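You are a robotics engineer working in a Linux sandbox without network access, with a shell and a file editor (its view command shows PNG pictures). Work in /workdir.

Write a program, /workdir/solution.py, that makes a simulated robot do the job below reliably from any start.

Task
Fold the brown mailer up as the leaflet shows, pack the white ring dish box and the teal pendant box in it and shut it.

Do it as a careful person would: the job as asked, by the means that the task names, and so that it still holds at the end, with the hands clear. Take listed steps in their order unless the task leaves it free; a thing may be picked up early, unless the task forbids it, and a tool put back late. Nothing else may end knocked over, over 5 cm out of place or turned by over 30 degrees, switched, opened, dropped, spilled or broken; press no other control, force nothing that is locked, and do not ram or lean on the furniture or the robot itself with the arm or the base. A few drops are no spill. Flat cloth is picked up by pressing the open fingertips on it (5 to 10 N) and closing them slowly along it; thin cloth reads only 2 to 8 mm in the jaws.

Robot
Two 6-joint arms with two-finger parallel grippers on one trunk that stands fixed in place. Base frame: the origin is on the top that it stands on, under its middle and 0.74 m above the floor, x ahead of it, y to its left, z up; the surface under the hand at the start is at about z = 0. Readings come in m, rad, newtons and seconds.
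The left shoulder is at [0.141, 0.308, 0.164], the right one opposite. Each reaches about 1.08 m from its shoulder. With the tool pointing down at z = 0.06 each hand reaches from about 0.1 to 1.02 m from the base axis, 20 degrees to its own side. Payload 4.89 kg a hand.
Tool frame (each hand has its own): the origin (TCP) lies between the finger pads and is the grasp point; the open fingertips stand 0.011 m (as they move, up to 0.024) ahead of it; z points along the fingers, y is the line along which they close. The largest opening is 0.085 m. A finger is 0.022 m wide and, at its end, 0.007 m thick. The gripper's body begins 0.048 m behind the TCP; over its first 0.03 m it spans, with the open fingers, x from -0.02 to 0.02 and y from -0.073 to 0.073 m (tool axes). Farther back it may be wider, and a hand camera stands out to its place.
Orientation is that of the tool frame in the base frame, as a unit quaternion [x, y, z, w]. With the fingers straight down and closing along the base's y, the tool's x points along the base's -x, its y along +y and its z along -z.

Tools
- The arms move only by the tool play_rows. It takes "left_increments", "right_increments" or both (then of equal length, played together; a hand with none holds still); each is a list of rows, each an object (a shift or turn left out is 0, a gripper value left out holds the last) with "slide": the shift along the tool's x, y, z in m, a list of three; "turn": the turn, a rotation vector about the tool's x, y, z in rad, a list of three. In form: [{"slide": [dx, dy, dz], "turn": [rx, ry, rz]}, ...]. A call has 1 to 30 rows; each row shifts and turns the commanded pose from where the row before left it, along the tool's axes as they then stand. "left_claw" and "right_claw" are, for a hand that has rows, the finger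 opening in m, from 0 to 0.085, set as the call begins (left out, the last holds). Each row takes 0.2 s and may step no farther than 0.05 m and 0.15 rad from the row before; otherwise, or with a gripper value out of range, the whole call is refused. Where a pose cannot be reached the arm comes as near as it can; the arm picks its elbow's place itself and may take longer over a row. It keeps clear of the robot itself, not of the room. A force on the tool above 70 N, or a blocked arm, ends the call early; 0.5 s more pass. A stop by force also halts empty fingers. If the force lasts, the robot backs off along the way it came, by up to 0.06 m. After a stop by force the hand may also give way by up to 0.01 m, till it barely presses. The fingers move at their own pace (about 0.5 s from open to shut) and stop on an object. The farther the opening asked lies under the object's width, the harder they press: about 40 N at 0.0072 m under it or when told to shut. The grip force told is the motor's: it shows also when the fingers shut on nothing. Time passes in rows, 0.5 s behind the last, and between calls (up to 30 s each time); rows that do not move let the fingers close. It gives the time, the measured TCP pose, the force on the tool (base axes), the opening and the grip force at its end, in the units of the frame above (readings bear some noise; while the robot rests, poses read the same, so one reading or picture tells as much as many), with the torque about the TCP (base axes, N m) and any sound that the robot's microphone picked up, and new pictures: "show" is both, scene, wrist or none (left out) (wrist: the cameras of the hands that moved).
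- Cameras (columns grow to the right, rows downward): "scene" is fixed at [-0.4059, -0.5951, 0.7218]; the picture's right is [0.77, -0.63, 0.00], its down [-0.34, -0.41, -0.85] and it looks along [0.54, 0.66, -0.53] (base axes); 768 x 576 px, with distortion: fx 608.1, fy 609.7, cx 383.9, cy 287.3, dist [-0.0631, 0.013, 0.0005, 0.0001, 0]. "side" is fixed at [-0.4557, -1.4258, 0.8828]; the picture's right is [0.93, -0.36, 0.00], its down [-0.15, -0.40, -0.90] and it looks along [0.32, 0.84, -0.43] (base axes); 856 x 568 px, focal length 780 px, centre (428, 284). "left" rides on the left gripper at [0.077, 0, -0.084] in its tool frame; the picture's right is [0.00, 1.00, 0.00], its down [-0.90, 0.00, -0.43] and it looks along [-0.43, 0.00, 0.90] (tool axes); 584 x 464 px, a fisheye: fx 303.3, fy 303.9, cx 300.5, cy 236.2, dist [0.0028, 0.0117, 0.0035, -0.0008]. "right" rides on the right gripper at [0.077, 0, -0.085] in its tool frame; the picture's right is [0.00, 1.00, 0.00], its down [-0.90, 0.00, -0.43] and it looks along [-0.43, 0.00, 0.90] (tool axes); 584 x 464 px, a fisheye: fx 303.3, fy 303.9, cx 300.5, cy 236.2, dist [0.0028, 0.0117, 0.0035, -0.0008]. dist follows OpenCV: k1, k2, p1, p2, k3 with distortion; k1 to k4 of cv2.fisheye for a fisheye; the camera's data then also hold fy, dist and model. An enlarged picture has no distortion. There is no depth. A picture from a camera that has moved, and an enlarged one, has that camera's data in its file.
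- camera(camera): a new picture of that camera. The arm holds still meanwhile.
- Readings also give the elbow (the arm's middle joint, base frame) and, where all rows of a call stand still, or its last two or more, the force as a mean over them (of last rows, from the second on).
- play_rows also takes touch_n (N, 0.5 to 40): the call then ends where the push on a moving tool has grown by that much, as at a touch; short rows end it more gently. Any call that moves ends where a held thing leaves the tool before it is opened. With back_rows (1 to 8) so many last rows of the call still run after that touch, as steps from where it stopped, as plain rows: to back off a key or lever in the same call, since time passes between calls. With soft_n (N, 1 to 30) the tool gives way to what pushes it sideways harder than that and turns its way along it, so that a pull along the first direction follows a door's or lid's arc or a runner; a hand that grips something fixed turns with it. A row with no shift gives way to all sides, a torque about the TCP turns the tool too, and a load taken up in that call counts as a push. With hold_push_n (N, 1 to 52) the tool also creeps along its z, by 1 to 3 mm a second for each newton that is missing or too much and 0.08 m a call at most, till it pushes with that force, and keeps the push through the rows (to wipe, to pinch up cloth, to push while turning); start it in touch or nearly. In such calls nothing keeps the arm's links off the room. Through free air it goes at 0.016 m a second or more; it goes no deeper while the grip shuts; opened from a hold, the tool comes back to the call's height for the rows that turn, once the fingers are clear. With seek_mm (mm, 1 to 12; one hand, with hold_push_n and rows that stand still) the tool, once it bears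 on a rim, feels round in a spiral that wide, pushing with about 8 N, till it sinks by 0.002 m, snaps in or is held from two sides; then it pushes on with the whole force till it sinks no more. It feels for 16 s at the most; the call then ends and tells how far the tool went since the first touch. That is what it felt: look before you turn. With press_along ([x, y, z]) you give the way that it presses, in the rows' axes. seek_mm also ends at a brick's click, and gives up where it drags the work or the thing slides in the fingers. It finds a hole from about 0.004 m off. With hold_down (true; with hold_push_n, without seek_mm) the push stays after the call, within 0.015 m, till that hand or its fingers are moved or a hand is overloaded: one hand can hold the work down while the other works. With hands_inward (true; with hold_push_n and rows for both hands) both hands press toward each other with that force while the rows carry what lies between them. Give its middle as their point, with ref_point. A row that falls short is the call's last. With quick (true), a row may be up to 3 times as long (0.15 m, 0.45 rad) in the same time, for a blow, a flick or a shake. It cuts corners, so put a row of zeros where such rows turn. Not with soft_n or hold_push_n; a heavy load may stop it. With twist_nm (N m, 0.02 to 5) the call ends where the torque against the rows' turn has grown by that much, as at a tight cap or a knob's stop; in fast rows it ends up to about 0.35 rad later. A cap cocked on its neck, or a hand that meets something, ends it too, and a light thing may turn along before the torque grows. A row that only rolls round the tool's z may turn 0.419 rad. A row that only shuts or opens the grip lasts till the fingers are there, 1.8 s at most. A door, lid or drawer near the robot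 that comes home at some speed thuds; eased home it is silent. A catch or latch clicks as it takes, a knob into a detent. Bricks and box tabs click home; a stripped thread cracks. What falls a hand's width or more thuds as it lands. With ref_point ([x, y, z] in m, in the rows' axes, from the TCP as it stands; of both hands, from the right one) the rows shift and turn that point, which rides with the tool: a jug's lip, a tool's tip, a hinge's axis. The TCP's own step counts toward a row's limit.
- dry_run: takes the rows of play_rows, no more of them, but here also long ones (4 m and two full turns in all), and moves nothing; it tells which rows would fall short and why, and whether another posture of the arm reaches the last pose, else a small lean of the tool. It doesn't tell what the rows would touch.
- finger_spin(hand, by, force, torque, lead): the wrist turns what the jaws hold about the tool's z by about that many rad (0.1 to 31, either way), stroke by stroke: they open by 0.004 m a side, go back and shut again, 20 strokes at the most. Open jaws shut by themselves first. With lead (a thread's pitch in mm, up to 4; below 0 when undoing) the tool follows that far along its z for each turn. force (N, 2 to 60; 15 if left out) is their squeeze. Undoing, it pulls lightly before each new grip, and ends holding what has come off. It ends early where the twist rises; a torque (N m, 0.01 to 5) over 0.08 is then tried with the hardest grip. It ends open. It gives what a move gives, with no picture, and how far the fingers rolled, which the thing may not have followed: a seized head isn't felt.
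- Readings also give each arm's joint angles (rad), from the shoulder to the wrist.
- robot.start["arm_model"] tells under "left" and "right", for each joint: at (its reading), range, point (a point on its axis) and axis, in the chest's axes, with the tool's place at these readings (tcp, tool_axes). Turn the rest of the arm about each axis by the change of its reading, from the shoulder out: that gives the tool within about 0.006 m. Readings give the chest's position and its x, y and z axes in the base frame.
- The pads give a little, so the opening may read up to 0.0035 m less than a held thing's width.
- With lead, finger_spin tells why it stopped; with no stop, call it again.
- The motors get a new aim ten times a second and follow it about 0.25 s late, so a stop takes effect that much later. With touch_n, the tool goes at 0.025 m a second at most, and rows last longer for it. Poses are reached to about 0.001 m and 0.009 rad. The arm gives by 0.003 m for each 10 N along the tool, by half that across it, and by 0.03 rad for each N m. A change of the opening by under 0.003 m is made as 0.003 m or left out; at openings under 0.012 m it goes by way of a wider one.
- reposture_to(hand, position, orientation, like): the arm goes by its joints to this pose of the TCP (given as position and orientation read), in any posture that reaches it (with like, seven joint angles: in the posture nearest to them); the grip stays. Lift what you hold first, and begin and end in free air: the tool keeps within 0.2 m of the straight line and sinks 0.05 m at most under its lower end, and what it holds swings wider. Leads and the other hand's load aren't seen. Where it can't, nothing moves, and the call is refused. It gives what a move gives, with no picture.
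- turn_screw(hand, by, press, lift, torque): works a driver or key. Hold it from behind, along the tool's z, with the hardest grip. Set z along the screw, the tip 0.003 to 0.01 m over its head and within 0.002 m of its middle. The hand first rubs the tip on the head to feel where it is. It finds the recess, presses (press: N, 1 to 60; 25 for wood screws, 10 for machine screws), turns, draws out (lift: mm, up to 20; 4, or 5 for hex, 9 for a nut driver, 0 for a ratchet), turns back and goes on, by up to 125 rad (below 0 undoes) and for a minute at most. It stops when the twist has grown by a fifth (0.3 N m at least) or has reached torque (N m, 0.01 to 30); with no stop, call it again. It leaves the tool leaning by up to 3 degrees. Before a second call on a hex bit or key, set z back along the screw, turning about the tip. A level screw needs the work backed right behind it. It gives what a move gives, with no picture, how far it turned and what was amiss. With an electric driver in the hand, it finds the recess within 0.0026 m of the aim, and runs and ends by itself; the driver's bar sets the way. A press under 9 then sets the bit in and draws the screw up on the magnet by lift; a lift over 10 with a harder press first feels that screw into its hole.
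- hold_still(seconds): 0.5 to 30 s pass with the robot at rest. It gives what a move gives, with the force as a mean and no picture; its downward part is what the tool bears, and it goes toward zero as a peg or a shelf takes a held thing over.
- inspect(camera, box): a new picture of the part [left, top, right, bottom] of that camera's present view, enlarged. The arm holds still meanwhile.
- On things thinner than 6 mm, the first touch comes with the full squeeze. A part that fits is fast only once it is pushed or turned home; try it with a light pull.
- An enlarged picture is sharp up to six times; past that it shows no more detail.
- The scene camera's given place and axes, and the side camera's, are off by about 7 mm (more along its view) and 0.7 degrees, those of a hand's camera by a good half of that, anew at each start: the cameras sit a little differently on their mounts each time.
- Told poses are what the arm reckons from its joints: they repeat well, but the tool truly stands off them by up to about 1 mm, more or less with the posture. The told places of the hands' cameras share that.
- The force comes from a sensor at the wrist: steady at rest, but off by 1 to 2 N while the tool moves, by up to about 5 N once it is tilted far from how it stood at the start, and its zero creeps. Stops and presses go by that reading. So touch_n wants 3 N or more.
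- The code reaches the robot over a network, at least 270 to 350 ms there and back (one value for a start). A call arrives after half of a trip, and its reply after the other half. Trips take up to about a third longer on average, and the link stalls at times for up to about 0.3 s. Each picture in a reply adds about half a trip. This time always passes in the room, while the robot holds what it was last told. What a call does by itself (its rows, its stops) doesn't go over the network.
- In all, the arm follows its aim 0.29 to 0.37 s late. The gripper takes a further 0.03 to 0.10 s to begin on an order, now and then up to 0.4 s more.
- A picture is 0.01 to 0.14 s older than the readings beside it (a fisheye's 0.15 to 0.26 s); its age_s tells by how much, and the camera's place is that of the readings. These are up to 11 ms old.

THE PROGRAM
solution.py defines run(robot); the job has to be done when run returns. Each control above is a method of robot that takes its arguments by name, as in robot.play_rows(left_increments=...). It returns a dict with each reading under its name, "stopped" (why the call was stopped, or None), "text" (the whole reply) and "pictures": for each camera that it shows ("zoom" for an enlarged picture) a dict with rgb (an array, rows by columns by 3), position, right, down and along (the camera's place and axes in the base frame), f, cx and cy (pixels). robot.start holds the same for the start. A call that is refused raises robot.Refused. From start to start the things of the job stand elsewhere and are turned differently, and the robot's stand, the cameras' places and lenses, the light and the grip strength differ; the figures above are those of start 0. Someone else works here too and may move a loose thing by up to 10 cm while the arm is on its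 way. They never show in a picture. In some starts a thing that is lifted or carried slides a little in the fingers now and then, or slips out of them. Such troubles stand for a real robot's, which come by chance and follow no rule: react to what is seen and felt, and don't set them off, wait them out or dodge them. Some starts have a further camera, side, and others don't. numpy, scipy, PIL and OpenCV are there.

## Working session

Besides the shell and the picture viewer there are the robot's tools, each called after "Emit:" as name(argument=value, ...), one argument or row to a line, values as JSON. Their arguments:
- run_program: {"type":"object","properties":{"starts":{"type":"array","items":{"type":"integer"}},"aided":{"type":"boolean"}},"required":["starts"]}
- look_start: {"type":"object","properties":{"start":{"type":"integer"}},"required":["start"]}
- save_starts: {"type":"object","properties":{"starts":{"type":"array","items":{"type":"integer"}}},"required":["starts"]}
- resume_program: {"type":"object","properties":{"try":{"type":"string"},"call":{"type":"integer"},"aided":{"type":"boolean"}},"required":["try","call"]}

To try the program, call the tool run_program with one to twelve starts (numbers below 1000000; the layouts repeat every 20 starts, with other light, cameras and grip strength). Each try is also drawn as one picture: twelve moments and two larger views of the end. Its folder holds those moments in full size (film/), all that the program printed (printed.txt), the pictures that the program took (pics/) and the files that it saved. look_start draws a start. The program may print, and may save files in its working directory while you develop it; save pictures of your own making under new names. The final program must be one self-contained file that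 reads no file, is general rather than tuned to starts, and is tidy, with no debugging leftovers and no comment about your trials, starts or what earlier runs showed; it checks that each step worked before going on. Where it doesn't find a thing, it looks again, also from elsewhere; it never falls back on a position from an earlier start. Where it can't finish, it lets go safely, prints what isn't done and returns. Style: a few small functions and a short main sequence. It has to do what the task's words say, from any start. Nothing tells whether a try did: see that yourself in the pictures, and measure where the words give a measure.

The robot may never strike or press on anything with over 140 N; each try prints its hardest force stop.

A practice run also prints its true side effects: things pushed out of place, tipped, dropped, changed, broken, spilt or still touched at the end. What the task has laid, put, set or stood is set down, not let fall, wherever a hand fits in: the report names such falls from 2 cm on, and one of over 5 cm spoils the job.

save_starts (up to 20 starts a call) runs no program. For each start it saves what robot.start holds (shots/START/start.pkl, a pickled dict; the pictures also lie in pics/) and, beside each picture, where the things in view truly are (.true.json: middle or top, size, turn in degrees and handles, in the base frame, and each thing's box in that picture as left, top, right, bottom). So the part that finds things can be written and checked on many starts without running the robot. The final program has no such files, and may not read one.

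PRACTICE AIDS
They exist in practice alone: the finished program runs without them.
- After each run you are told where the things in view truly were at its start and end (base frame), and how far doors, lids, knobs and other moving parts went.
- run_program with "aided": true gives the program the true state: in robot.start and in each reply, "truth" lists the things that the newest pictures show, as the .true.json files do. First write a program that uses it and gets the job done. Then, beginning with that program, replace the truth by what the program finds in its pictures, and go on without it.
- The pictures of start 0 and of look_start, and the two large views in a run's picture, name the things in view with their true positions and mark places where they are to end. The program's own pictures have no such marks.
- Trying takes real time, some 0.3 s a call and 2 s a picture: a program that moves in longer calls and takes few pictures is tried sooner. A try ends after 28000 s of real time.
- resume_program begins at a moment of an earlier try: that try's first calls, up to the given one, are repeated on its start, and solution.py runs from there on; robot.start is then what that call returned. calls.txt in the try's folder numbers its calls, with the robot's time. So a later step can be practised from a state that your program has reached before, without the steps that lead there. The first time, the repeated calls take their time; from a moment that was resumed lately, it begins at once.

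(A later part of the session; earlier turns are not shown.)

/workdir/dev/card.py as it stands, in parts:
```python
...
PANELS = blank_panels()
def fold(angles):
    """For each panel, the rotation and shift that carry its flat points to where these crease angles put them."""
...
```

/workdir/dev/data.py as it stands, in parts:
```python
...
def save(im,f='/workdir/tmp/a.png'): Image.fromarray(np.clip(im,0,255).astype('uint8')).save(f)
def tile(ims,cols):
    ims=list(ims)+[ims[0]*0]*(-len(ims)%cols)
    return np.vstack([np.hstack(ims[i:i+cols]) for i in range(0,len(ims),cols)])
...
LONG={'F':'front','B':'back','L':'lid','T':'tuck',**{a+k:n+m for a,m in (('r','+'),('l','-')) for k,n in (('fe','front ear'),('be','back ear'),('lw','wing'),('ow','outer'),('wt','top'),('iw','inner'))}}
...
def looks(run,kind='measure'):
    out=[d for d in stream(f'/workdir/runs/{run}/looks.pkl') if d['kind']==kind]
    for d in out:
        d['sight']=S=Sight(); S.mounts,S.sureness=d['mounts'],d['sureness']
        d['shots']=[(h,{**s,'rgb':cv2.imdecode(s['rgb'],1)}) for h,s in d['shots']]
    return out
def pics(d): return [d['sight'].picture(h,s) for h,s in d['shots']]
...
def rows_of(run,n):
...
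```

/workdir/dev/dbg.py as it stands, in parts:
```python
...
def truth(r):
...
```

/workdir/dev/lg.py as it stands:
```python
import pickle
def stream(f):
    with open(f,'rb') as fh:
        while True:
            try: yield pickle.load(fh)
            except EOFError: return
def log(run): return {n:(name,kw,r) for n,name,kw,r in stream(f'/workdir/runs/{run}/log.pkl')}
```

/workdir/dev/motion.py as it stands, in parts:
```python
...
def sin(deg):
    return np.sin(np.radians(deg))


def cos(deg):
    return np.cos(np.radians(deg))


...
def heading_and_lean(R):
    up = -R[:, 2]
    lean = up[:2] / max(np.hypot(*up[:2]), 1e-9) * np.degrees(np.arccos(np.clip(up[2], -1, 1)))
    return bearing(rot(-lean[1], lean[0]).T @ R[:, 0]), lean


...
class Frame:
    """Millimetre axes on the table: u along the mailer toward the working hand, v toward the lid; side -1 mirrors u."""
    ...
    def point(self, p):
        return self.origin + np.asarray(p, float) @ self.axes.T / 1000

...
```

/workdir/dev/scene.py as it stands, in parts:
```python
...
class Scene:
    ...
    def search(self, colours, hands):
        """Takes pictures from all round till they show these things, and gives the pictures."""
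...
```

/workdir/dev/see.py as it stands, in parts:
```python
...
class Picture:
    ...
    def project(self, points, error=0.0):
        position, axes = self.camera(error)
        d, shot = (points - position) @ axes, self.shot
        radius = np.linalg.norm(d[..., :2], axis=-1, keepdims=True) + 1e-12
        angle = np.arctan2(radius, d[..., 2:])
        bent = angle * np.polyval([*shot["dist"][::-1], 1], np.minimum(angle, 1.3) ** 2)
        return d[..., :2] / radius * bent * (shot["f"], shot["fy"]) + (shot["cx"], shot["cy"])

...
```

View /workdir/tmp/a.png

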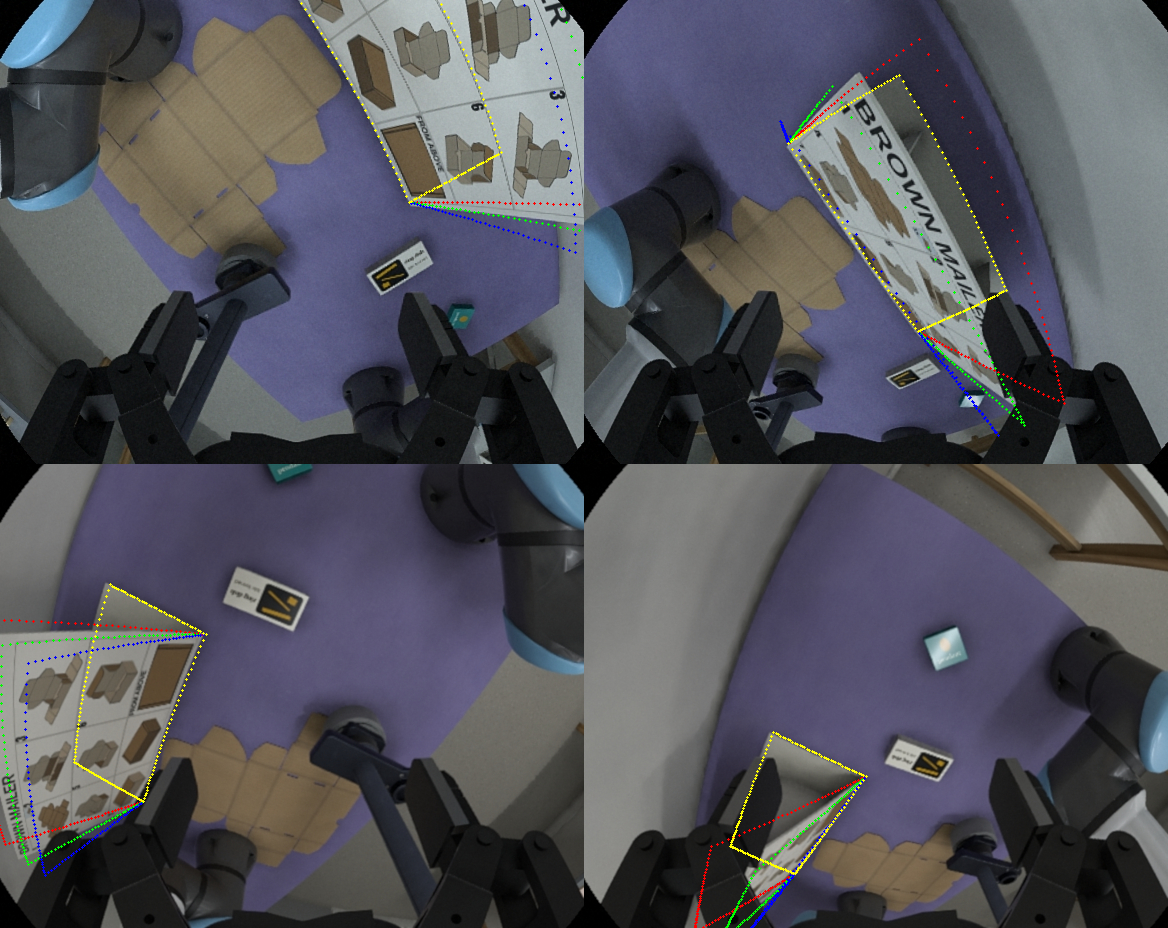

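```bash
cd /workdir && python3 - <<'EOF'
import re,glob,numpy as np
for f in sorted(glob.glob('runs/04[2-9]*/notes.txt')):
    last={}
    for l in open(f):
        for k,v in re.findall(r' (white|teal|M)=(\([^)]*\))',l):
            v=eval(v)
            if k in last and np.hypot(v[0]-last[k][0],v[1]-last[k][1])>.012 and (k!='M' and not re.search('w5[1-4]\.',l) or k=='M' and not re.search('drag_bl|raise_lid|tow',l)): print(f[5:16],l.split(' t=')[0][:24],k,last[k],v)
            last[k]=v
EOF
sed -n '/STAGE fold_walls/,$p' runs/044_start35/notes.txt | cut -c1-150 | head -48
```

```text
042_start0/ #40 pick_up:696 teal (0.301, -0.309, 0.009, -127.0, 0) (0.277, -0.257, 0.009, -122.0, 0)
042_start0/ #41 pick_up:698 teal (0.277, -0.257, 0.009, -122.0, 0) (0.308, -0.279, 0.009, -114.0, 0)
044_start20 #51 pinch_flap:874 M (0.001, 0.211, 0.002, -82.0, 0) (-0.154, 0.2, 0.002, -108.0, 0)
044_start27 #41 pick_up:748 teal (0.217, 0.274, 0.009, 43.0, 0) (0.19, 0.263, 0.011, 43.0, 4)
044_start27 #42 pick_up:750 teal (0.19, 0.263, 0.011, 43.0, 4) (0.209, 0.276, 0.009, 43.0, 0)
044_start27 #44 park_box:790 teal (0.209, 0.276, 0.009, 43.0, 0) (0.196, 0.265, 0.009, 45.0, 0)
044_start35 #224 fold_ear:1039 M (0.207, 0.118, 0.002, -91.0, 0) (0.246, 0.147, 0.002, -55.0, 0)
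044_start38 #282 pack_box:1195 white (0.352, -0.339, 0.039, -90.0, 0) (0.297, -0.265, 0.01, -20.0, 0)
== STAGE fold_walls 199
#200 fold_back_wall:997 t=539.5 L[0,-2,1]w0.0 r[0,0,36]w86.1 
#201 fold_back_wall:998 t=544.5 L[3,-2,15]w0.0 r[-1,1,35]w86.1 B=141.7 M=(0.206,0.12,0.002,-90.0,0) lbe=-7.1 rbe=-10.5 rfe=-4.6 row=-0.1
#202 fold_back_wall:999 t=565.4 l[1,-1,7]w0.0 r[0,1,35]w86.1 lbe=-16.3 rbe=-16.3
#203 fold_back_wall:1000 t=567.6 L[0,-1,1]w0.0 r[-1,1,35]w86.1 B=84.8 lbe=-4.9 rbe=-5.6
#204 fold_back_wall:1001 t=569.9 L[0,-1,1]w0.0 r[0,1,36]w86.1 
   LOOK fold_back_wall:1001 True [1.  1.3 0. ] B:81/85 L:6/1 T:12/14 rfe:-20/-5 rbe:1/-6
   OVERRIDDEN
#206 fold_front_wall:1011 t=574.0 L[-1,-1,1]w0.0 r[0,1,35]w86.1 
#207 fold_front_wall:1012 t=578.5 L[-6,0,8]w0.0 r[0,1,35]w86.1 F=140.5 M=(0.206,0.119,0.002,-90.0,0) lfe=-5.6 rfe=-14.1
#208 fold_front_wall:1013 t=599.3 l[-2,-1,5]w0.0 r[1,1,35]w86.1 M=(0.207,0.119,0.002,-90.0,0) lfe=-11.5 rfe=-18.0
#209 fold_front_wall:1014 t=601.5 L[1,0,0]w0.0 r[1,1,35]w86.1 F=84.6 lfe=-0.8
#210 fold_front_wall:1015 t=604.4 L[0,-1,1]w0.0 r[0,0,35]w86.1 
   LOOK fold_front_wall:1015 True [ 0.9  1.9 -0.4] F:85/85 rfe:-5/-18
== STAGE fold_sides 211
#212 fold_sides:1127 t=607.8 L[-1,0,1]w0.0 r[1,0,34]w86.1 
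#213 fold_sides:1128 t=609.6 L[-8,5,40]w0.0 r[1,2,33]w86.1 
#214 fold_sides:1129 t=611.3 l[-8,6,40]w0.0 R[2,-2,2]w85.3 rwt=0.1
#215 fold_sides:1130 t=614.7 l[-8,5,40]w0.0 R[0,-1,0]w0.0 
   LOOK fold_sides:1130 True [ 1.2 -1.3 -0.5] rfe:-5/-18
#217 fold_ear:1038 t=617.7 l[-7,5,40]w0.0 R[2,-2,2]w0.0 
#218 fold_ear:1039 t=622.1 l[-7,4,40]w0.0 R[3,-2,2]w0.0 B=76.2 rbe=155.7
#219 fold_ear:1040 t=626.9 l[-6,4,40]w0.0 r[3,-2,3]w0.0 
#220 fold_ear:1041 t=629.7 l[-5,4,39]w0.0 R[2,-2,2]w0.0 rbe=90.6
#221 fold_ear:1042 t=631.5 l[-6,4,39]w0.0 R[0,-1,0]w0.0 M=(0.207,0.119,0.002,-91.0,0)
   LOOK fold_ear:1042 True [ 2.  -2.1  0.4] B:76/76 rfe:-5/-18 rbe:90/91
#223 fold_ear:1038 t=635.1 l[-5,2,39]w0.0 R[2,-2,2]w0.0 M=(0.207,0.118,0.002,-91.0,0)
#224 fold_ear:1039 t=639.5 l[6,6,35]w0.0 R[2,-2,2]w0.0 M=(0.246,0.147,0.002,-55.0,0) rfe=-65.5
#225 fold_ear:1040 t=644.4 l[6,5,36]w0.0 r[2,-2,2]w0.0 
#226 fold_ear:1041 t=648.0 l[6,4,35]w0.0 R[2,-2,2]w0.0 
#227 fold_ear:1042 t=650.0 l[5,4,35]w0.0 R[1,-1,0]w0.0 
   LOOK fold_ear:1042 False [-37.  -30.1 -35.6] F:80/84 rfe:90/-65
   OVERRIDDEN
#229 fold_ear:1038 t=654.0 l[5,4,35]w0.0 R[1,-2,2]w0.0 M=(0.245,0.147,0.002,-55.0,0)
#230 fold_ear:1039 t=659.4 l[5,4,36]w0.0 R[0,-2,2]w0.0 M=(0.245,0.146,0.002,-55.0,0)
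#231 fold_ear:1040 t=664.2 l[4,3,36]w0.0 r[0,-2,2]w0.0 
#232 fold_ear:1041 t=666.8 l[4,3,36]w0.0 R[0,-2,2]w0.0 
#233 fold_ear:1042 t=668.9 l[4,3,36]w0.0 R[0,-1,1]w0.0 
   LOOK fold_ear:1042 True [ 1.9 -0.2  0.3] F:85/84 rfe:102/-65
   OVERRIDDEN
#235 fold_ear:1038 t=672.4 l[4,2,36]w0.0 R[1,-2,2]w0.0 
#236 fold_ear:1039 t=676.8 l[3,2,36]w0.0 R[1,-2,2]w0.0 
#237 fold_ear:1040 t=681.6 l[3,2,36]w0.0 r[1,-2,2]w0.0 
#238 fold_ear:1041 t=684.3 l[3,2,36]w0.0 R[1,-2,1]w0.0 
#239 fold_ear:1042 t=686.3 l[2,2,36]w0.0 R[-1,0,0]w0.0 
   LOOK fold_ear:1042 True [ 1.8 -0.5  0.4] F:85/84 rfe:100/-65
   OVERRIDDEN
#241 fold_ear:1038 t=689.8 l[2,2,36]w0.0 R[0,-2,2]w0.0 M=(0.245,0.146,0.002,-54.0,0)<stdin>:7: SyntaxWarning: invalid escape sequence '\.'
```

```bash
cd /workdir && sed -n '/#37 /,/#42 /p' runs/042_start0/notes.txt | cut -c1-170; echo; sed -n '/#38 /,/#47 /p' runs/044_start27/notes.txt | cut -c1-170; echo;  sed -n '/STAGE bring/,/STAGE fold_walls/p' runs/044_start35/notes.txt | grep -v "search:\|start_over\|let_go" | cut -c1-130 | head -64
```

```text
#37 pick_up:689 t=91.0 L[0,0,1]w85.3 r[-1,0,-1]w85.3 
#38 pick_up:690 t=93.5 l[0,0,1]w85.3 R[0,0,1]w85.3 
   FIND pick_up:691 teal True [  0.301  -0.308 143.456] (0.301, -0.309, 0.009, -127.0, 0)
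#40 pick_up:696 t=97.2 l[0,0,1]w85.3 R[-4,-2,13]w85.6 teal=(0.277,-0.257,0.009,-122.0,0)
#41 pick_up:698 t=103.4 l[0,0,1]w85.3 R[-2,-1,7]w46.5 teal=(0.308,-0.279,0.009,-114.0,0)
#42 park_box:736 t=104.9 l[0,0,1]w85.3 R[-1,0,0]w85.3 teal=(0.302,-0.274,0.009,-116.0,0)

#38 pick_up:741 t=91.8 l[0,0,0]w85.2 R[0,-1,0]w85.2 
#39 pick_up:742 t=95.0 L[0,0,0]w85.2 r[0,0,0]w85.2 
   FIND pick_up:743 teal True [  0.215   0.276 133.044] (0.217, 0.274, 0.009, 43.0, 0)
#41 pick_up:748 t=98.8 L[-2,0,10]w85.6 r[0,0,0]w85.2 teal=(0.19,0.263,0.011,43.0,4)
#42 pick_up:750 t=104.9 L[1,0,8]w47.2 r[0,-1,0]w85.2 teal=(0.209,0.276,0.009,43.0,0)
#43 pick_up:750 t=106.0 L[1,1,8]w47.2 R[1,-1,0]w85.2 
#44 park_box:790 t=107.4 L[0,1,0]w85.2 r[1,-1,0]w85.2 teal=(0.196,0.265,0.009,45.0,0)
   FIND park_box:791 teal True [ 0.194  0.267 44.827] (0.196, 0.265, 0.009, 45.0, 0)
#46 pick_up:741 t=111.2 l[-1,0,0]w85.2 R[1,-1,0]w85.2 
#47 pick_up:742 t=112.8 L[0,0,0]w85.2 r[1,-1,0]w85.2 

== STAGE bring_blank 26
#27 pinch_flap:874 t=75.0 l[1,0,0]w85.3 R[-1,1,0]w49.9 
#28 pinch_flap:874 t=82.2 L[1,0,1]w0.0 r[-1,0,0]w49.9 
#29 pinch_flap:874 t=83.6 L[1,0,2]w0.0 r[-1,0,0]w49.9 
   LOOK pinch_flap:875 True [0.6 0.1 0.4]
#32 pinch_flap:878 t=86.0 L[0,-1,1]w0.0 R[-2,1,0]w49.9 
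#33 pinch_flap:879 t=88.1 L[-5,9,32]w0.0 r[-1,1,0]w49.9 
#34 lift_edge:859 t=90.5 l[0,3,30]w0.0 R[-10,6,2]w52.5 M=(0.101,-0.205,0.002,-121.0,0)
#35 lift_edge:861 t=92.4 l[4,-1,27]w0.0 R[-13,8,0]w53.3 M=(0.103,-0.206,0.002,-121.0,0)
#36 lift_edge:864 t=96.0 l[4,-1,28]w0.0 R[-2,1,0]w49.9 F=6.0 M=(0.103,-0.207,0.002,-121.0,0)
#37 lift_edge:865 t=97.7 l[4,-2,28]w0.0 R[-1,0,0]w49.9 
#38 pinch_flap:883 t=99.1 l[4,-2,27]w0.0 R[-2,1,1]w50.4 
#39 pinch_flap:884 t=101.9 l[4,-1,27]w0.0 R[-1,1,0]w49.9 
#40 pinch_flap:885 t=103.6 l[4,-1,27]w0.0 R[-1,0,0]w0.0 
#68 pinch_flap:874 t=183.3 l[1,0,0]w84.8 R[-1,0,1]w50.4 
#69 pinch_flap:874 t=190.6 L[1,-1,1]w0.0 r[-1,0,1]w50.4 
#70 pinch_flap:874 t=192.6 L[0,-1,2]w0.0 r[-1,0,1]w50.4 
   LOOK pinch_flap:875 True [ 0.8 -0.4  0.3]
#73 pinch_flap:878 t=195.0 L[0,0,2]w0.0 R[-1,1,0]w50.4 
#74 pinch_flap:879 t=197.1 L[-6,9,33]w0.0 r[-1,1,0]w50.4 M=(0.105,-0.203,0.002,-122.0,0)
#75 lift_edge:859 t=199.5 l[-1,3,31]w0.0 R[-11,6,2]w52.8 M=(0.107,-0.204,0.002,-122.0,0)
#76 lift_edge:861 t=201.4 l[2,0,29]w0.0 R[-13,8,2]w53.6 M=(0.108,-0.205,0.002,-122.0,0)
#77 lift_edge:864 t=204.6 l[3,0,29]w0.0 R[-1,1,0]w50.4 
#78 lift_edge:865 t=206.3 l[2,0,29]w0.0 R[-1,1,0]w50.4 
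#79 pinch_flap:883 t=207.7 l[2,0,29]w0.0 R[-1,1,2]w50.4 
#80 pinch_flap:884 t=210.5 l[2,0,30]w0.0 R[-2,1,0]w50.4 
#81 pinch_flap:885 t=212.1 l[2,0,29]w0.0 R[-1,1,0]w0.0 
#109 pinch_flap:874 t=292.3 l[0,-1,0]w85.3 R[-1,1,0]w49.9 
#110 pinch_flap:874 t=299.6 L[1,0,1]w0.0 r[-1,1,0]w49.9 
#111 pinch_flap:874 t=301.4 L[0,-1,1]w0.0 r[-1,1,0]w49.9 
   LOOK pinch_flap:875 True [ 0.7 -0.  -0.1]
#114 pinch_flap:878 t=303.8 L[1,0,2]w0.0 R[-1,1,0]w49.9 
#115 pinch_flap:879 t=305.8 L[-3,6,30]w0.0 r[-1,1,0]w49.9 
#116 lift_edge:859 t=308.2 l[1,2,29]w0.0 R[-11,8,2]w52.8 M=(0.112,-0.202,0.002,-123.0,0)
#117 lift_edge:861 t=310.1 l[4,0,28]w0.0 R[-14,9,2]w53.6 M=(0.113,-0.203,0.002,-124.0,0)
#118 lift_edge:864 t=313.4 l[4,-1,28]w0.0 R[-1,1,0]w50.4 
#119 lift_edge:865 t=315.0 l[4,-1,28]w0.0 R[-1,0,1]w50.4 
#120 pinch_flap:883 t=316.4 l[4,-1,28]w0.0 R[0,1,1]w50.4 
#121 pinch_flap:884 t=319.3 l[4,-1,28]w0.0 R[-2,0,0]w50.4 
#122 pinch_flap:885 t=320.9 l[4,-1,28]w0.0 R[-1,0,0]w0.0 
#150 pinch_flap:874 t=403.0 l[1,0,0]w85.3 R[-1,1,1]w49.9 
#151 pinch_flap:874 t=410.5 L[1,0,1]w0.0 r[-1,0,1]w49.9 
#152 pinch_flap:874 t=412.3 L[1,-1,2]w0.0 r[-1,0,1]w49.9 
   LOOK pinch_flap:875 True [ 0.6 -0.1 -0.4]
#155 pinch_flap:878 t=414.8 L[0,0,1]w0.0 R[-1,1,0]w49.9 
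#156 pinch_flap:879 t=416.8 L[-2,5,31]w0.0 r[-1,1,0]w49.9 
#157 lift_edge:859 t=419.2 l[1,1,29]w0.0 R[-11,7,2]w52.8 M=(0.118,-0.2,0.002,-125.0,0)
#158 lift_edge:861 t=421.1 l[4,-2,27]w0.0 R[-15,9,2]w53.6 M=(0.119,-0.201,0.002,-125.0,0)
#159 lift_edge:864 t=424.6 l[4,-3,26]w0.0 R[-8,5,5]w52.5 F=51.3
#160 lift_edge:865 t=426.9 l[5,-3,27]w0.0 R[-1,0,1]w50.4 F=22.6
#161 pinch_flap:883 t=428.3 l[5,-3,27]w0.0 R[-1,1,1]w50.4 
#162 pinch_flap:884 t=431.2 l[5,-3,26]w0.0 R[-6,2,2]w51.5 F=60.9 M=(0.119,-0.201,0.003,-125.0,1)
#163 pinch_flap:885 t=432.8 l[5,-3,26]w0.0 R[-5,1,1]w3.1 B=6.9 F=77.1 M=(0.119,-0.201,0.008,-125.0,7)
#164 drag_blank:904 t=440.1 L[0,0,1]w0.0 r[-2,1,0]w3.1 M=(0.121,-0.201,0.008,-124.0,6)
#165 drag_blank:904 t=442.3 L[0,0,0]w0.0 r[-2,1,0]w3.1 
#166 drag_blank:906 t=445.7 l[1,-1,0]w0.0 R[3,14,4]w3.6 M=(0.038,-0.181,0.01,-57.0,6) rfe=-50.6
#167 drag_blank:907 t=449.9 l[0,-1,0]w0.0 R[0,1,0]w49.9 B=1.6 F=44.9 M=(0.051,-0.162,0.006,-59.0,3) rfe=-20.3
   LOOK drag_blank:909 True [ 2.5 -2.6  0.4] F:48/45 rfe:0/-20
   OVERRIDDEN
#169 drag_blank:911 t=457.1 l[0,-1,0]w0.0 R[0,0,1]w49.9 
#170 pinch_flap:874 t=462.8 l[1,0,0]w0.0 R[1,1,0]w0.0 
#171 pinch_flap:874 t=469.6 L[0,-1,1]w49.9 r[1,1,0]w0.0 
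   LOOK pinch_flap:875 True [ 1.5 -0.1 -0.1]
#174 pinch_flap:878 t=472.1 L[0,-1,2]w49.9 R[1,1,1]w0.0 
```

```bash
cd /workdir/dev && ls ../runs/044_start35/film; cat > q1.py <<'EOF'
from data import *
R,W,end=rows_of('044_start35',166)
for P in R[::2]+[end]:
    hd,ln=heading_and_lean(P['right'][1]); print(P['right'][0],round(hd),np.round(ln))
L=looks('044_start35'); d=[d for d in L if d['n']==168][0]; p=pics(d)[0]
d2=looks('044_start35','find')[0]; P=pics(d2)
ims=[p.shot['rgb'].copy(),P[8].shot['rgb'].copy()]
for q,im in zip((p,P[8]),ims):
  for r,z,col in ((.06,.06,(255,0,0)),(.075,0,(0,255,0)),(.1,0,(0,0,255))):
    for x in q.project(np.array([(.06+r*cos(a),-.42+r*sin(a),z) for a in range(0,360,5)])): cv2.circle(im,tuple(np.int32(np.round(x))),1,col,-1)
save(tile(ims,2))
EOF
OMP_NUM_THREADS=1 python3 q1.py
```

```text
00_0s.png
01_29s.png
02_64s.png
03_102s.png
04_130s.png
05_165s.png
06_216s.png
07_279s.png
08_357s.png
09_474s.png
10_599s.png
11_710s.png
[ 0.063 -0.186  0.051] -125 [ 3. 15.]
[ 0.047 -0.194  0.051] -114 [-0. 15.]
[ 0.034 -0.203  0.051] -103 [-3. 15.]
[ 0.022 -0.212  0.051] -93 [-6. 14.]
[ 0.013 -0.22   0.051] -82 [-8. 13.]
[ 0.005 -0.227  0.051] -71 [-11.  11.]
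[-0.    -0.233  0.051] -60 [-12.   9.]
[ 0.001 -0.228  0.053] -60 [-13.   8.]
```

View /workdir/tmp/a.png

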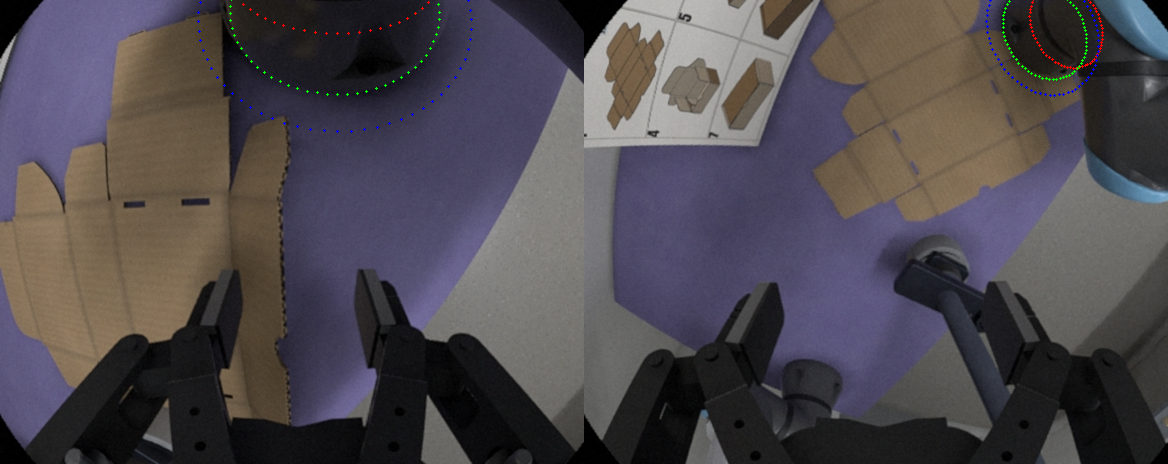

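```bash
cd /workdir && for s in 25 39 38; do sed -n '/STAGE bring/,/STAGE fold_sides/p' runs/044_start$s/notes.txt | grep "drag_blank:90[67]\|fe=\|lift_edge:86[14]\|stopped\|raise_lid:94" | cut -c1-150; echo; done
```

```text
#59 lift_edge:861 t=139.9 L[-16,7,7]w52.4 r[-3,-10,40]w0.0 
#60 lift_edge:864 t=143.6 L[-15,6,3]w52.4 r[2,-9,38]w0.0 F=44.8 M=(0.116,0.192,0.002,-111.0,0) lfe=-5.6
#61 lift_edge:865 t=145.2 L[0,1,1]w50.4 r[2,-9,38]w0.0 F=30.6 lfe=9.5
#62 pinch_flap:883 t=146.6 L[0,1,1]w50.4 r[2,-9,38]w0.0 F=19.0 lfe=-0.3
#63 pinch_flap:884 t=150.0 L[-19,15,6]w52.8 r[6,-8,36]w0.0 F=52.0 M=(0.117,0.192,0.002,-110.0,0) lfe=-7.6
#64 pinch_flap:885 t=152.3 L[7,-1,14]w4.0 r[9,-11,37]w0.0 F=82.3 M=(0.119,0.189,0.002,-108.0,0) lfe=-28.5
#65 drag_blank:904 t=159.3 l[2,-1,14]w3.2 R[0,0,0]w0.0 M=(0.119,0.184,0.002,-112.0,0) lfe=-35.5
#67 drag_blank:906 t=163.1 L[6,-1,13]w3.2 r[0,0,0]w0.0 M=(0.079,0.182,0.002,-120.0,0) lfe=-14.6
#68 drag_blank:907 t=166.1 L[0,1,0]w49.6 r[0,0,0]w0.0 F=48.1 M=(0.093,0.174,0.004,-120.0,1)
#78 lift_edge:861 t=194.9 l[-4,6,38]w0.0 R[19,-11,1]w52.8 M=(0.093,0.174,0.004,-120.0,1)
#79 lift_edge:864 t=198.5 l[-5,7,38]w0.0 R[10,-8,10]w52.0 T=50.7
#84 raise_lid:931 t=209.8 L[0,0,0]w0.0 r[0,0,1]w2.8 M=(0.091,0.175,0.003,-120.0,1) lfe=-12.4
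#87 raise_lid:936 t=214.8 L[-2,4,20]w0.0 r[0,-2,1]w2.8 M=(0.144,0.146,0.002,-120.0,0) lfe=-5.9
#90 raise_lid:940 t=225.1 L[0,0,0]w0.0 r[0,0,0]w2.8 
#91 raise_lid:942 t=229.7 l[0,0,1]w0.0 R[0,1,0]w2.8 M=(0.201,-0.115,0.015,-90.0,12)
#92 raise_lid:944 t=236.4 L[0,0,1]w85.2 r[0,1,0]w2.8 M=(0.201,-0.117,0.014,-90.0,12)
   LOOK raise_lid:945 True [1.8 1.  0.1] B:23/25 L:3/2 T:49/50 lfe:0/-7
#94 raise_lid:947 t=238.7 L[0,0,2]w85.2 r[0,1,-1]w2.8 B=29.3 M=(0.202,-0.118,0.014,-90.0,9) lfe=-11.0 low=-3.7
#95 raise_lid:948 t=240.9 L[-2,-3,35]w85.6 r[-3,3,-4]w2.8 B=39.5 M=(0.204,-0.118,0.017,-90.0,0) T=46.1 liw=2.1 low=-14.0 lwt=13.7
#96 raise_lid:949 t=243.7 l[-2,-4,35]w85.6 R[2,-2,-1]w3.2 B=104.3 L=6.4 M=(0.204,-0.119,0.01,-90.0,0) T=-12.3 low=-6.4 lwt=7.2
#102 fold_back_wall:998 t=259.7 l[-2,-3,35]w85.6 R[-7,0,19]w0.0 B=141.4 M=(0.204,-0.119,0.002,-90.0,0) lbe=-10.5 lfe=-5.9 low=-0.1 rbe=-7.1
#108 fold_front_wall:1012 t=293.1 l[-2,-2,34]w85.6 R[-7,0,8]w0.0 F=140.4 M=(0.206,-0.119,0.002,-89.0,0) lfe=-13.3 rfe=-5.2
#109 fold_front_wall:1013 t=313.9 l[-2,-2,34]w86.0 r[-4,0,4]w0.0 lfe=-17.3 rfe=-11.9
#110 fold_front_wall:1014 t=316.1 l[-1,-2,34]w86.0 R[0,0,-1]w0.0 F=84.7 rfe=-0.8

#59 lift_edge:861 t=142.7 L[-17,6,2]w53.2 r[-4,-8,42]w0.0 
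#60 lift_edge:864 t=146.2 L[0,0,-2]w50.4 r[0,-7,42]w0.0 F=11.9 M=(0.112,0.19,0.002,-107.0,0)
#63 pinch_flap:884 t=151.8 L[-12,5,2]w52.4 r[4,-7,40]w0.0 F=57.0 M=(0.113,0.19,0.002,-106.0,0) lfe=-9.1
#64 pinch_flap:885 t=153.3 L[-2,1,4]w3.5 r[4,-8,40]w0.0 F=83.3 M=(0.113,0.188,0.002,-105.0,0) lfe=-17.0
#65 drag_blank:904 t=160.4 l[-1,0,3]w3.3 R[0,0,0]w0.0 M=(0.114,0.185,0.002,-107.0,0) lfe=-14.7
#67 drag_blank:906 t=164.1 L[-1,-9,1]w3.3 r[1,0,0]w0.0 M=(0.087,0.182,0.002,-122.0,0) lfe=-27.6
#68 drag_blank:907 t=168.3 L[0,0,-1]w50.4 r[1,0,0]w0.0 F=48.4 M=(0.1,0.172,0.002,-119.0,0) lfe=-9.1
#78 lift_edge:861 t=196.1 l[-3,6,35]w0.0 R[17,-9,1]w53.7 
#79 lift_edge:864 t=199.7 l[-4,6,35]w0.0 R[10,-5,8]w52.8 M=(0.099,0.172,0.002,-119.0,1) T=50.1
#87 raise_lid:936 t=215.3 L[-2,4,19]w0.0 r[1,1,1]w2.9 M=(0.152,0.147,0.002,-120.0,0) lfe=-6.0
#90 raise_lid:940 t=225.8 L[0,0,0]w0.0 r[1,1,0]w2.9 
#91 raise_lid:942 t=230.4 l[0,0,0]w0.0 R[1,1,0]w2.9 M=(0.2,-0.117,0.013,-90.0,12)
#92 raise_lid:944 t=237.1 L[1,1,2]w85.1 r[1,1,1]w2.9 
   LOOK raise_lid:945 True [ 3.2  0.5 -0.4] B:22/24 L:3/2 T:49/51 lfe:0/-5
#94 raise_lid:947 t=239.2 L[2,1,4]w85.1 r[1,1,-1]w2.9 B=28.8 M=(0.201,-0.118,0.013,-90.0,9) low=-3.2
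#95 raise_lid:948 t=241.4 L[1,-2,36]w85.6 r[-2,4,-4]w3.3 B=38.8 M=(0.203,-0.118,0.016,-90.0,0) T=46.6 liw=2.2 low=-13.9 lwt=13.4
#96 raise_lid:949 t=244.3 l[1,-2,36]w85.6 R[3,-2,1]w3.3 B=103.3 L=6.6 M=(0.203,-0.119,0.008,-90.0,0) T=-11.9 low=-5.3 lwt=5.9
#108 fold_front_wall:1012 t=293.1 l[1,-1,37]w86.0 R[-7,0,8]w0.0 F=140.3 lfe=-9.4 rfe=-4.9
#109 fold_front_wall:1013 t=313.9 l[1,-2,36]w86.0 r[-2,0,5]w0.0 M=(0.204,-0.119,0.002,-90.0,0) lfe=-14.6 rfe=-11.7
#110 fold_front_wall:1014 t=316.0 l[1,-1,36]w86.0 R[1,0,0]w0.0 F=84.7 lfe=-10.9 rfe=-0.7

#59 lift_edge:861 t=134.6 L[17,7,0]w52.4 r[-5,-7,28]w0.0 M=(0.038,0.186,0.002,-73.0,0)
#60 lift_edge:864 t=138.2 L[9,5,6]w51.7 r[-6,-6,28]w0.0 T=50.4
#67 drag_blank:906 t=157.3 L[0,1,1]w2.9 r[0,0,0]w0.0 M=(0.116,0.174,0.002,-120.0,0)
#68 drag_blank:907 t=160.1 L[0,0,0]w50.3 r[0,0,0]w0.0 M=(0.105,0.182,0.002,-121.0,0) T=47.7
#79 lift_edge:861 t=191.0 L[-18,10,7]w53.2 r[-3,-9,40]w0.0 M=(0.107,0.183,0.002,-121.0,0)
#80 lift_edge:864 t=194.6 L[0,-1,0]w50.3 r[0,-9,40]w0.0 F=14.6 M=(0.108,0.183,0.002,-121.0,0)
#83 pinch_flap:884 t=200.3 L[0,0,0]w50.3 r[-1,-1,3]w0.0 F=17.5 M=(0.116,0.178,0.002,-118.0,0) stopped:stopped in row 9 (right hand): the force on the 
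#121 lift_edge:861 t=295.3 L[-17,9,5]w52.8 r[-2,-9,41]w0.0 M=(0.116,0.178,0.002,-118.0,0)
#122 lift_edge:864 t=297.9 L[-9,7,7]w52.1 r[-2,-11,41]w0.0 F=50.1 M=(0.117,0.178,0.002,-118.0,0) lfe=-3.3
#123 lift_edge:865 t=299.4 L[0,-1,0]w50.3 r[-2,-10,41]w0.0 F=21.7 lfe=0.3
#129 drag_blank:906 t=315.8 L[0,0,1]w2.9 r[1,0,0]w0.0 M=(0.088,0.187,0.003,-121.0,1)
#130 drag_blank:907 t=318.4 L[0,0,0]w49.6 r[0,0,0]w0.0 F=45.2 M=(0.102,0.174,0.002,-119.0,0)
#148 raise_lid:940 t=365.4 L[1,0,0]w0.0 r[0,0,0]w3.2 M=(0.136,0.153,0.013,-119.0,12)
#149 raise_lid:942 t=370.0 l[0,0,0]w0.0 R[0,1,-1]w3.2 M=(0.201,-0.118,0.013,-89.0,12)
#150 raise_lid:944 t=375.9 L[1,1,-1]w85.1 r[0,0,0]w3.2 M=(0.201,-0.118,0.013,-89.0,13)
   LOOK raise_lid:945 True [ 2.3 -0.  -0.5] B:23/24 L:3/2 T:49/51
#152 raise_lid:947 t=378.0 L[2,1,1]w85.1 r[-1,1,-2]w3.2 B=29.1 M=(0.202,-0.118,0.014,-89.0,9) low=-4.7
#153 raise_lid:948 t=380.2 L[0,-1,32]w85.7 r[-3,1,-4]w3.2 B=38.8 M=(0.205,-0.118,0.017,-89.0,0) T=46.7 low=-14.7 lwt=14.8
#154 raise_lid:949 t=383.1 l[1,0,33]w85.7 R[2,-2,-2]w2.9 B=103.9 L=6.3 M=(0.205,-0.12,0.009,-89.0,0) T=-12.1 low=-5.6 lwt=7.3
#166 fold_front_wall:1012 t=432.1 l[1,-2,32]w86.1 R[-8,-1,7]w0.0 F=139.8 lfe=-10.7 rfe=-4.6
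#167 fold_front_wall:1013 t=452.8 l[1,0,33]w86.1 r[-4,-1,5]w0.0 M=(0.206,-0.12,0.002,-89.0,0) rfe=-10.5
#168 fold_front_wall:1014 t=455.0 l[1,1,33]w86.1 R[0,-1,0]w0.0 F=84.2 lfe=-1.3 rfe=-0.8
```

```bash
cd /workdir/dev && cat > q1.py <<'EOF'
from data import *
for run,n,ear,c in (('044_start25',60,'-',(.06,.42)),('044_start25',63,'-',(.06,.42)),('044_start25',64,'-',(.06,.42)),('044_start39',63,'-',(.06,.42)),('044_start39',64,'-',(.06,.42)),('044_start39',67,'-',(.06,.42)),('044_start38',122,'-',(.06,.42)),('044_start35',166,'+',(.06,-.42))):
    L=log(run); T={}
    for k in range(n+1):
        if k in L: T.update(truth(L[k][2]))
    A={LONG[k]:v for k,v in T.items() if k in LONG}; fr=Frame(T['M'][0],T['M'][1],T['M'][3])
    R,t=fold(A)['front ear'+ear]; P=fr.point(np.c_[PANELS['front ear'+ear][3],np.full(6,1.5)]@R.T+t)[2:]
    print(run,n,[(round(1000*np.hypot(*(p[:2]-c))),round(1000*p[2])) for p in P],np.round(1000*(P[1,:2]-c)))
EOF
OMP_NUM_THREADS=1 python3 q1.py; sed -n '/#8[0-4] /p' ../runs/044_start38/notes.txt | cut -c1-140;  grep "fe=\|drag_blank" ../runs/042_start15/notes.txt | cut -c1-140
```

```text
044_start25 60 [(93, 41), (76, 29), (95, 3), (99, 1)] [ 22. -73.]
044_start25 63 [(96, 46), (78, 32), (94, 3), (98, 0)] [ 23. -74.]
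044_start25 64 [(112, 58), (88, 42), (90, 5), (94, 2)] [ 21. -85.]
044_start39 63 [(102, 48), (81, 34), (91, 3), (95, 0)] [ 10. -80.]
044_start39 64 [(113, 59), (89, 44), (91, 6), (95, 3)] [ 18. -87.]
044_start39 67 [(114, 58), (92, 43), (95, 5), (99, 2)] [ 27. -88.]
044_start38 122 [(108, 45), (97, 34), (118, 5), (122, 2)] [ 46. -86.]
044_start35 166 [(117, 55), (98, 37), (99, 0), (102, -3)] [-41.  89.]
#80 lift_edge:864 t=194.6 L[0,-1,0]w50.3 r[0,-9,40]w0.0 F=14.6 M=(0.108,0.183,0.002,-121.0,0)
#81 lift_edge:865 t=196.2 L[0,-1,0]w50.3 r[0,-9,40]w0.0 
#82 pinch_flap:883 t=197.5 L[-4,0,2]w50.7 r[0,-9,40]w0.0 F=8.2
#83 pinch_flap:884 t=200.3 L[0,0,0]w50.3 r[-1,-1,3]w0.0 F=17.5 M=(0.116,0.178,0.002,-118.0,0) stopped:stopped in row 9 (right hand): the for
#84 pinch_flap:884 t=201.5 L[0,0,0]w50.3 R[10,-11,39]w0.0 M=(0.116,0.179,0.002,-118.0,0)
#41 drag_blank:844 t=108.1 L[0,0,0]w0.0 r[0,0,1]w2.7 M=(0.105,-0.209,0.002,-121.0,0)
#42 drag_blank:844 t=110.3 L[0,-1,0]w0.0 r[0,0,1]w2.7 
#43 drag_blank:846 t=112.5 l[0,0,0]w0.0 R[2,-2,2]w3.0 M=(0.028,-0.147,0.002,-91.0,0) lfe=72.8
#44 drag_blank:847 t=115.1 l[0,-1,0]w0.0 R[0,0,0]w50.5 F=47.7 M=(0.056,-0.173,0.002,-91.0,0) lfe=39.7
#45 drag_blank:848 t=117.0 l[0,-1,0]w0.0 R[0,0,0]w50.5 M=(0.056,-0.174,0.002,-91.0,0)
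   LOOK drag_blank:850 True [-0.9  0.8  0.4] F:49/48 lfe:0/39
#47 drag_blank:852 t=123.7 l[1,-1,0]w0.0 R[1,0,0]w50.5 M=(0.056,-0.175,0.002,-90.0,0)
#48 pinch_flap:815 t=133.0 l[0,-1,0]w0.0 R[1,0,0]w50.5 M=(0.056,-0.176,0.002,-90.0,0) lfe=35.0
#58 drag_blank:844 t=158.3 L[1,0,0]w0.0 r[0,0,1]w2.7 M=(0.056,-0.175,0.002,-90.0,1)
#59 drag_blank:844 t=160.1 L[0,0,0]w0.0 r[0,0,2]w2.7 
#60 drag_blank:846 t=162.4 l[0,0,0]w0.0 R[1,-2,1]w2.7 M=(0.028,-0.145,0.002,-90.0,1) lfe=75.7
#61 drag_blank:847 t=165.2 l[0,0,0]w0.0 R[0,0,0]w50.5 F=47.8 M=(0.056,-0.171,0.002,-90.0,0) lfe=43.2
#62 drag_blank:848 t=167.0 l[0,0,0]w0.0 R[0,0,0]w50.5 
   LOOK drag_blank:850 True [-0.7 -0.1 -0.4] F:49/48 lfe:35/42
#64 drag_blank:852 t=173.7 l[0,0,0]w0.0 R[0,0,0]w50.5 M=(0.056,-0.173,0.002,-90.0,0)
#65 pinch_flap:815 t=182.2 l[0,0,0]w0.0 R[1,0,1]w50.5 M=(0.056,-0.174,0.002,-90.0,0) lfe=37.8
#75 drag_blank:844 t=207.4 L[0,0,1]w0.0 r[0,0,1]w2.7 
#76 drag_blank:844 t=209.2 L[0,0,0]w0.0 r[0,0,1]w2.7 M=(0.056,-0.175,0.002,-90.0,1)
#77 drag_blank:846 t=211.4 l[0,0,0]w0.0 R[2,-1,2]w3.0 M=(0.028,-0.146,0.002,-90.0,1) lfe=74.6
#78 drag_blank:847 t=214.1 l[0,0,0]w0.0 R[0,0,0]w49.8 F=47.8 M=(0.053,-0.171,0.002,-90.0,0) lfe=44.3
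#79 drag_blank:848 t=215.9 l[0,0,0]w0.0 R[0,0,0]w49.8 M=(0.053,-0.172,0.002,-90.0,0)
   LOOK drag_blank:850 True [-0.4  1.  -0.3] F:49/48 lfe:38/43
#81 drag_blank:852 t=222.8 l[0,0,0]w0.0 R[1,0,0]w49.8 M=(0.053,-0.173,0.002,-90.0,0)
#82 pinch_flap:815 t=232.2 l[0,0,0]w0.0 R[1,0,0]w49.8 lfe=38.9
#92 drag_blank:844 t=257.4 L[0,-1,0]w0.0 r[0,0,1]w2.7 
#93 drag_blank:844 t=259.3 L[1,0,0]w0.0 r[0,0,2]w2.7 
#94 drag_blank:846 t=261.5 l[1,0,1]w0.0 R[1,-2,1]w3.0 M=(0.028,-0.147,0.002,-91.0,1) lfe=73.7
#95 drag_blank:847 t=264.1 l[1,0,1]w0.0 R[0,0,0]w49.8 F=48.1 M=(0.056,-0.168,0.002,-90.0,0) lfe=46.7
#96 drag_blank:848 t=265.9 l[1,0,0]w0.0 R[0,0,0]w49.8 M=(0.056,-0.169,0.002,-90.0,0)
   LOOK drag_blank:850 True [-0.9  0.6 -0.4] F:49/48 lfe:39/46
#98 drag_blank:852 t=272.9 l[0,0,0]w0.0 R[1,0,0]w49.8 M=(0.056,-0.17,0.002,-90.0,0)
```

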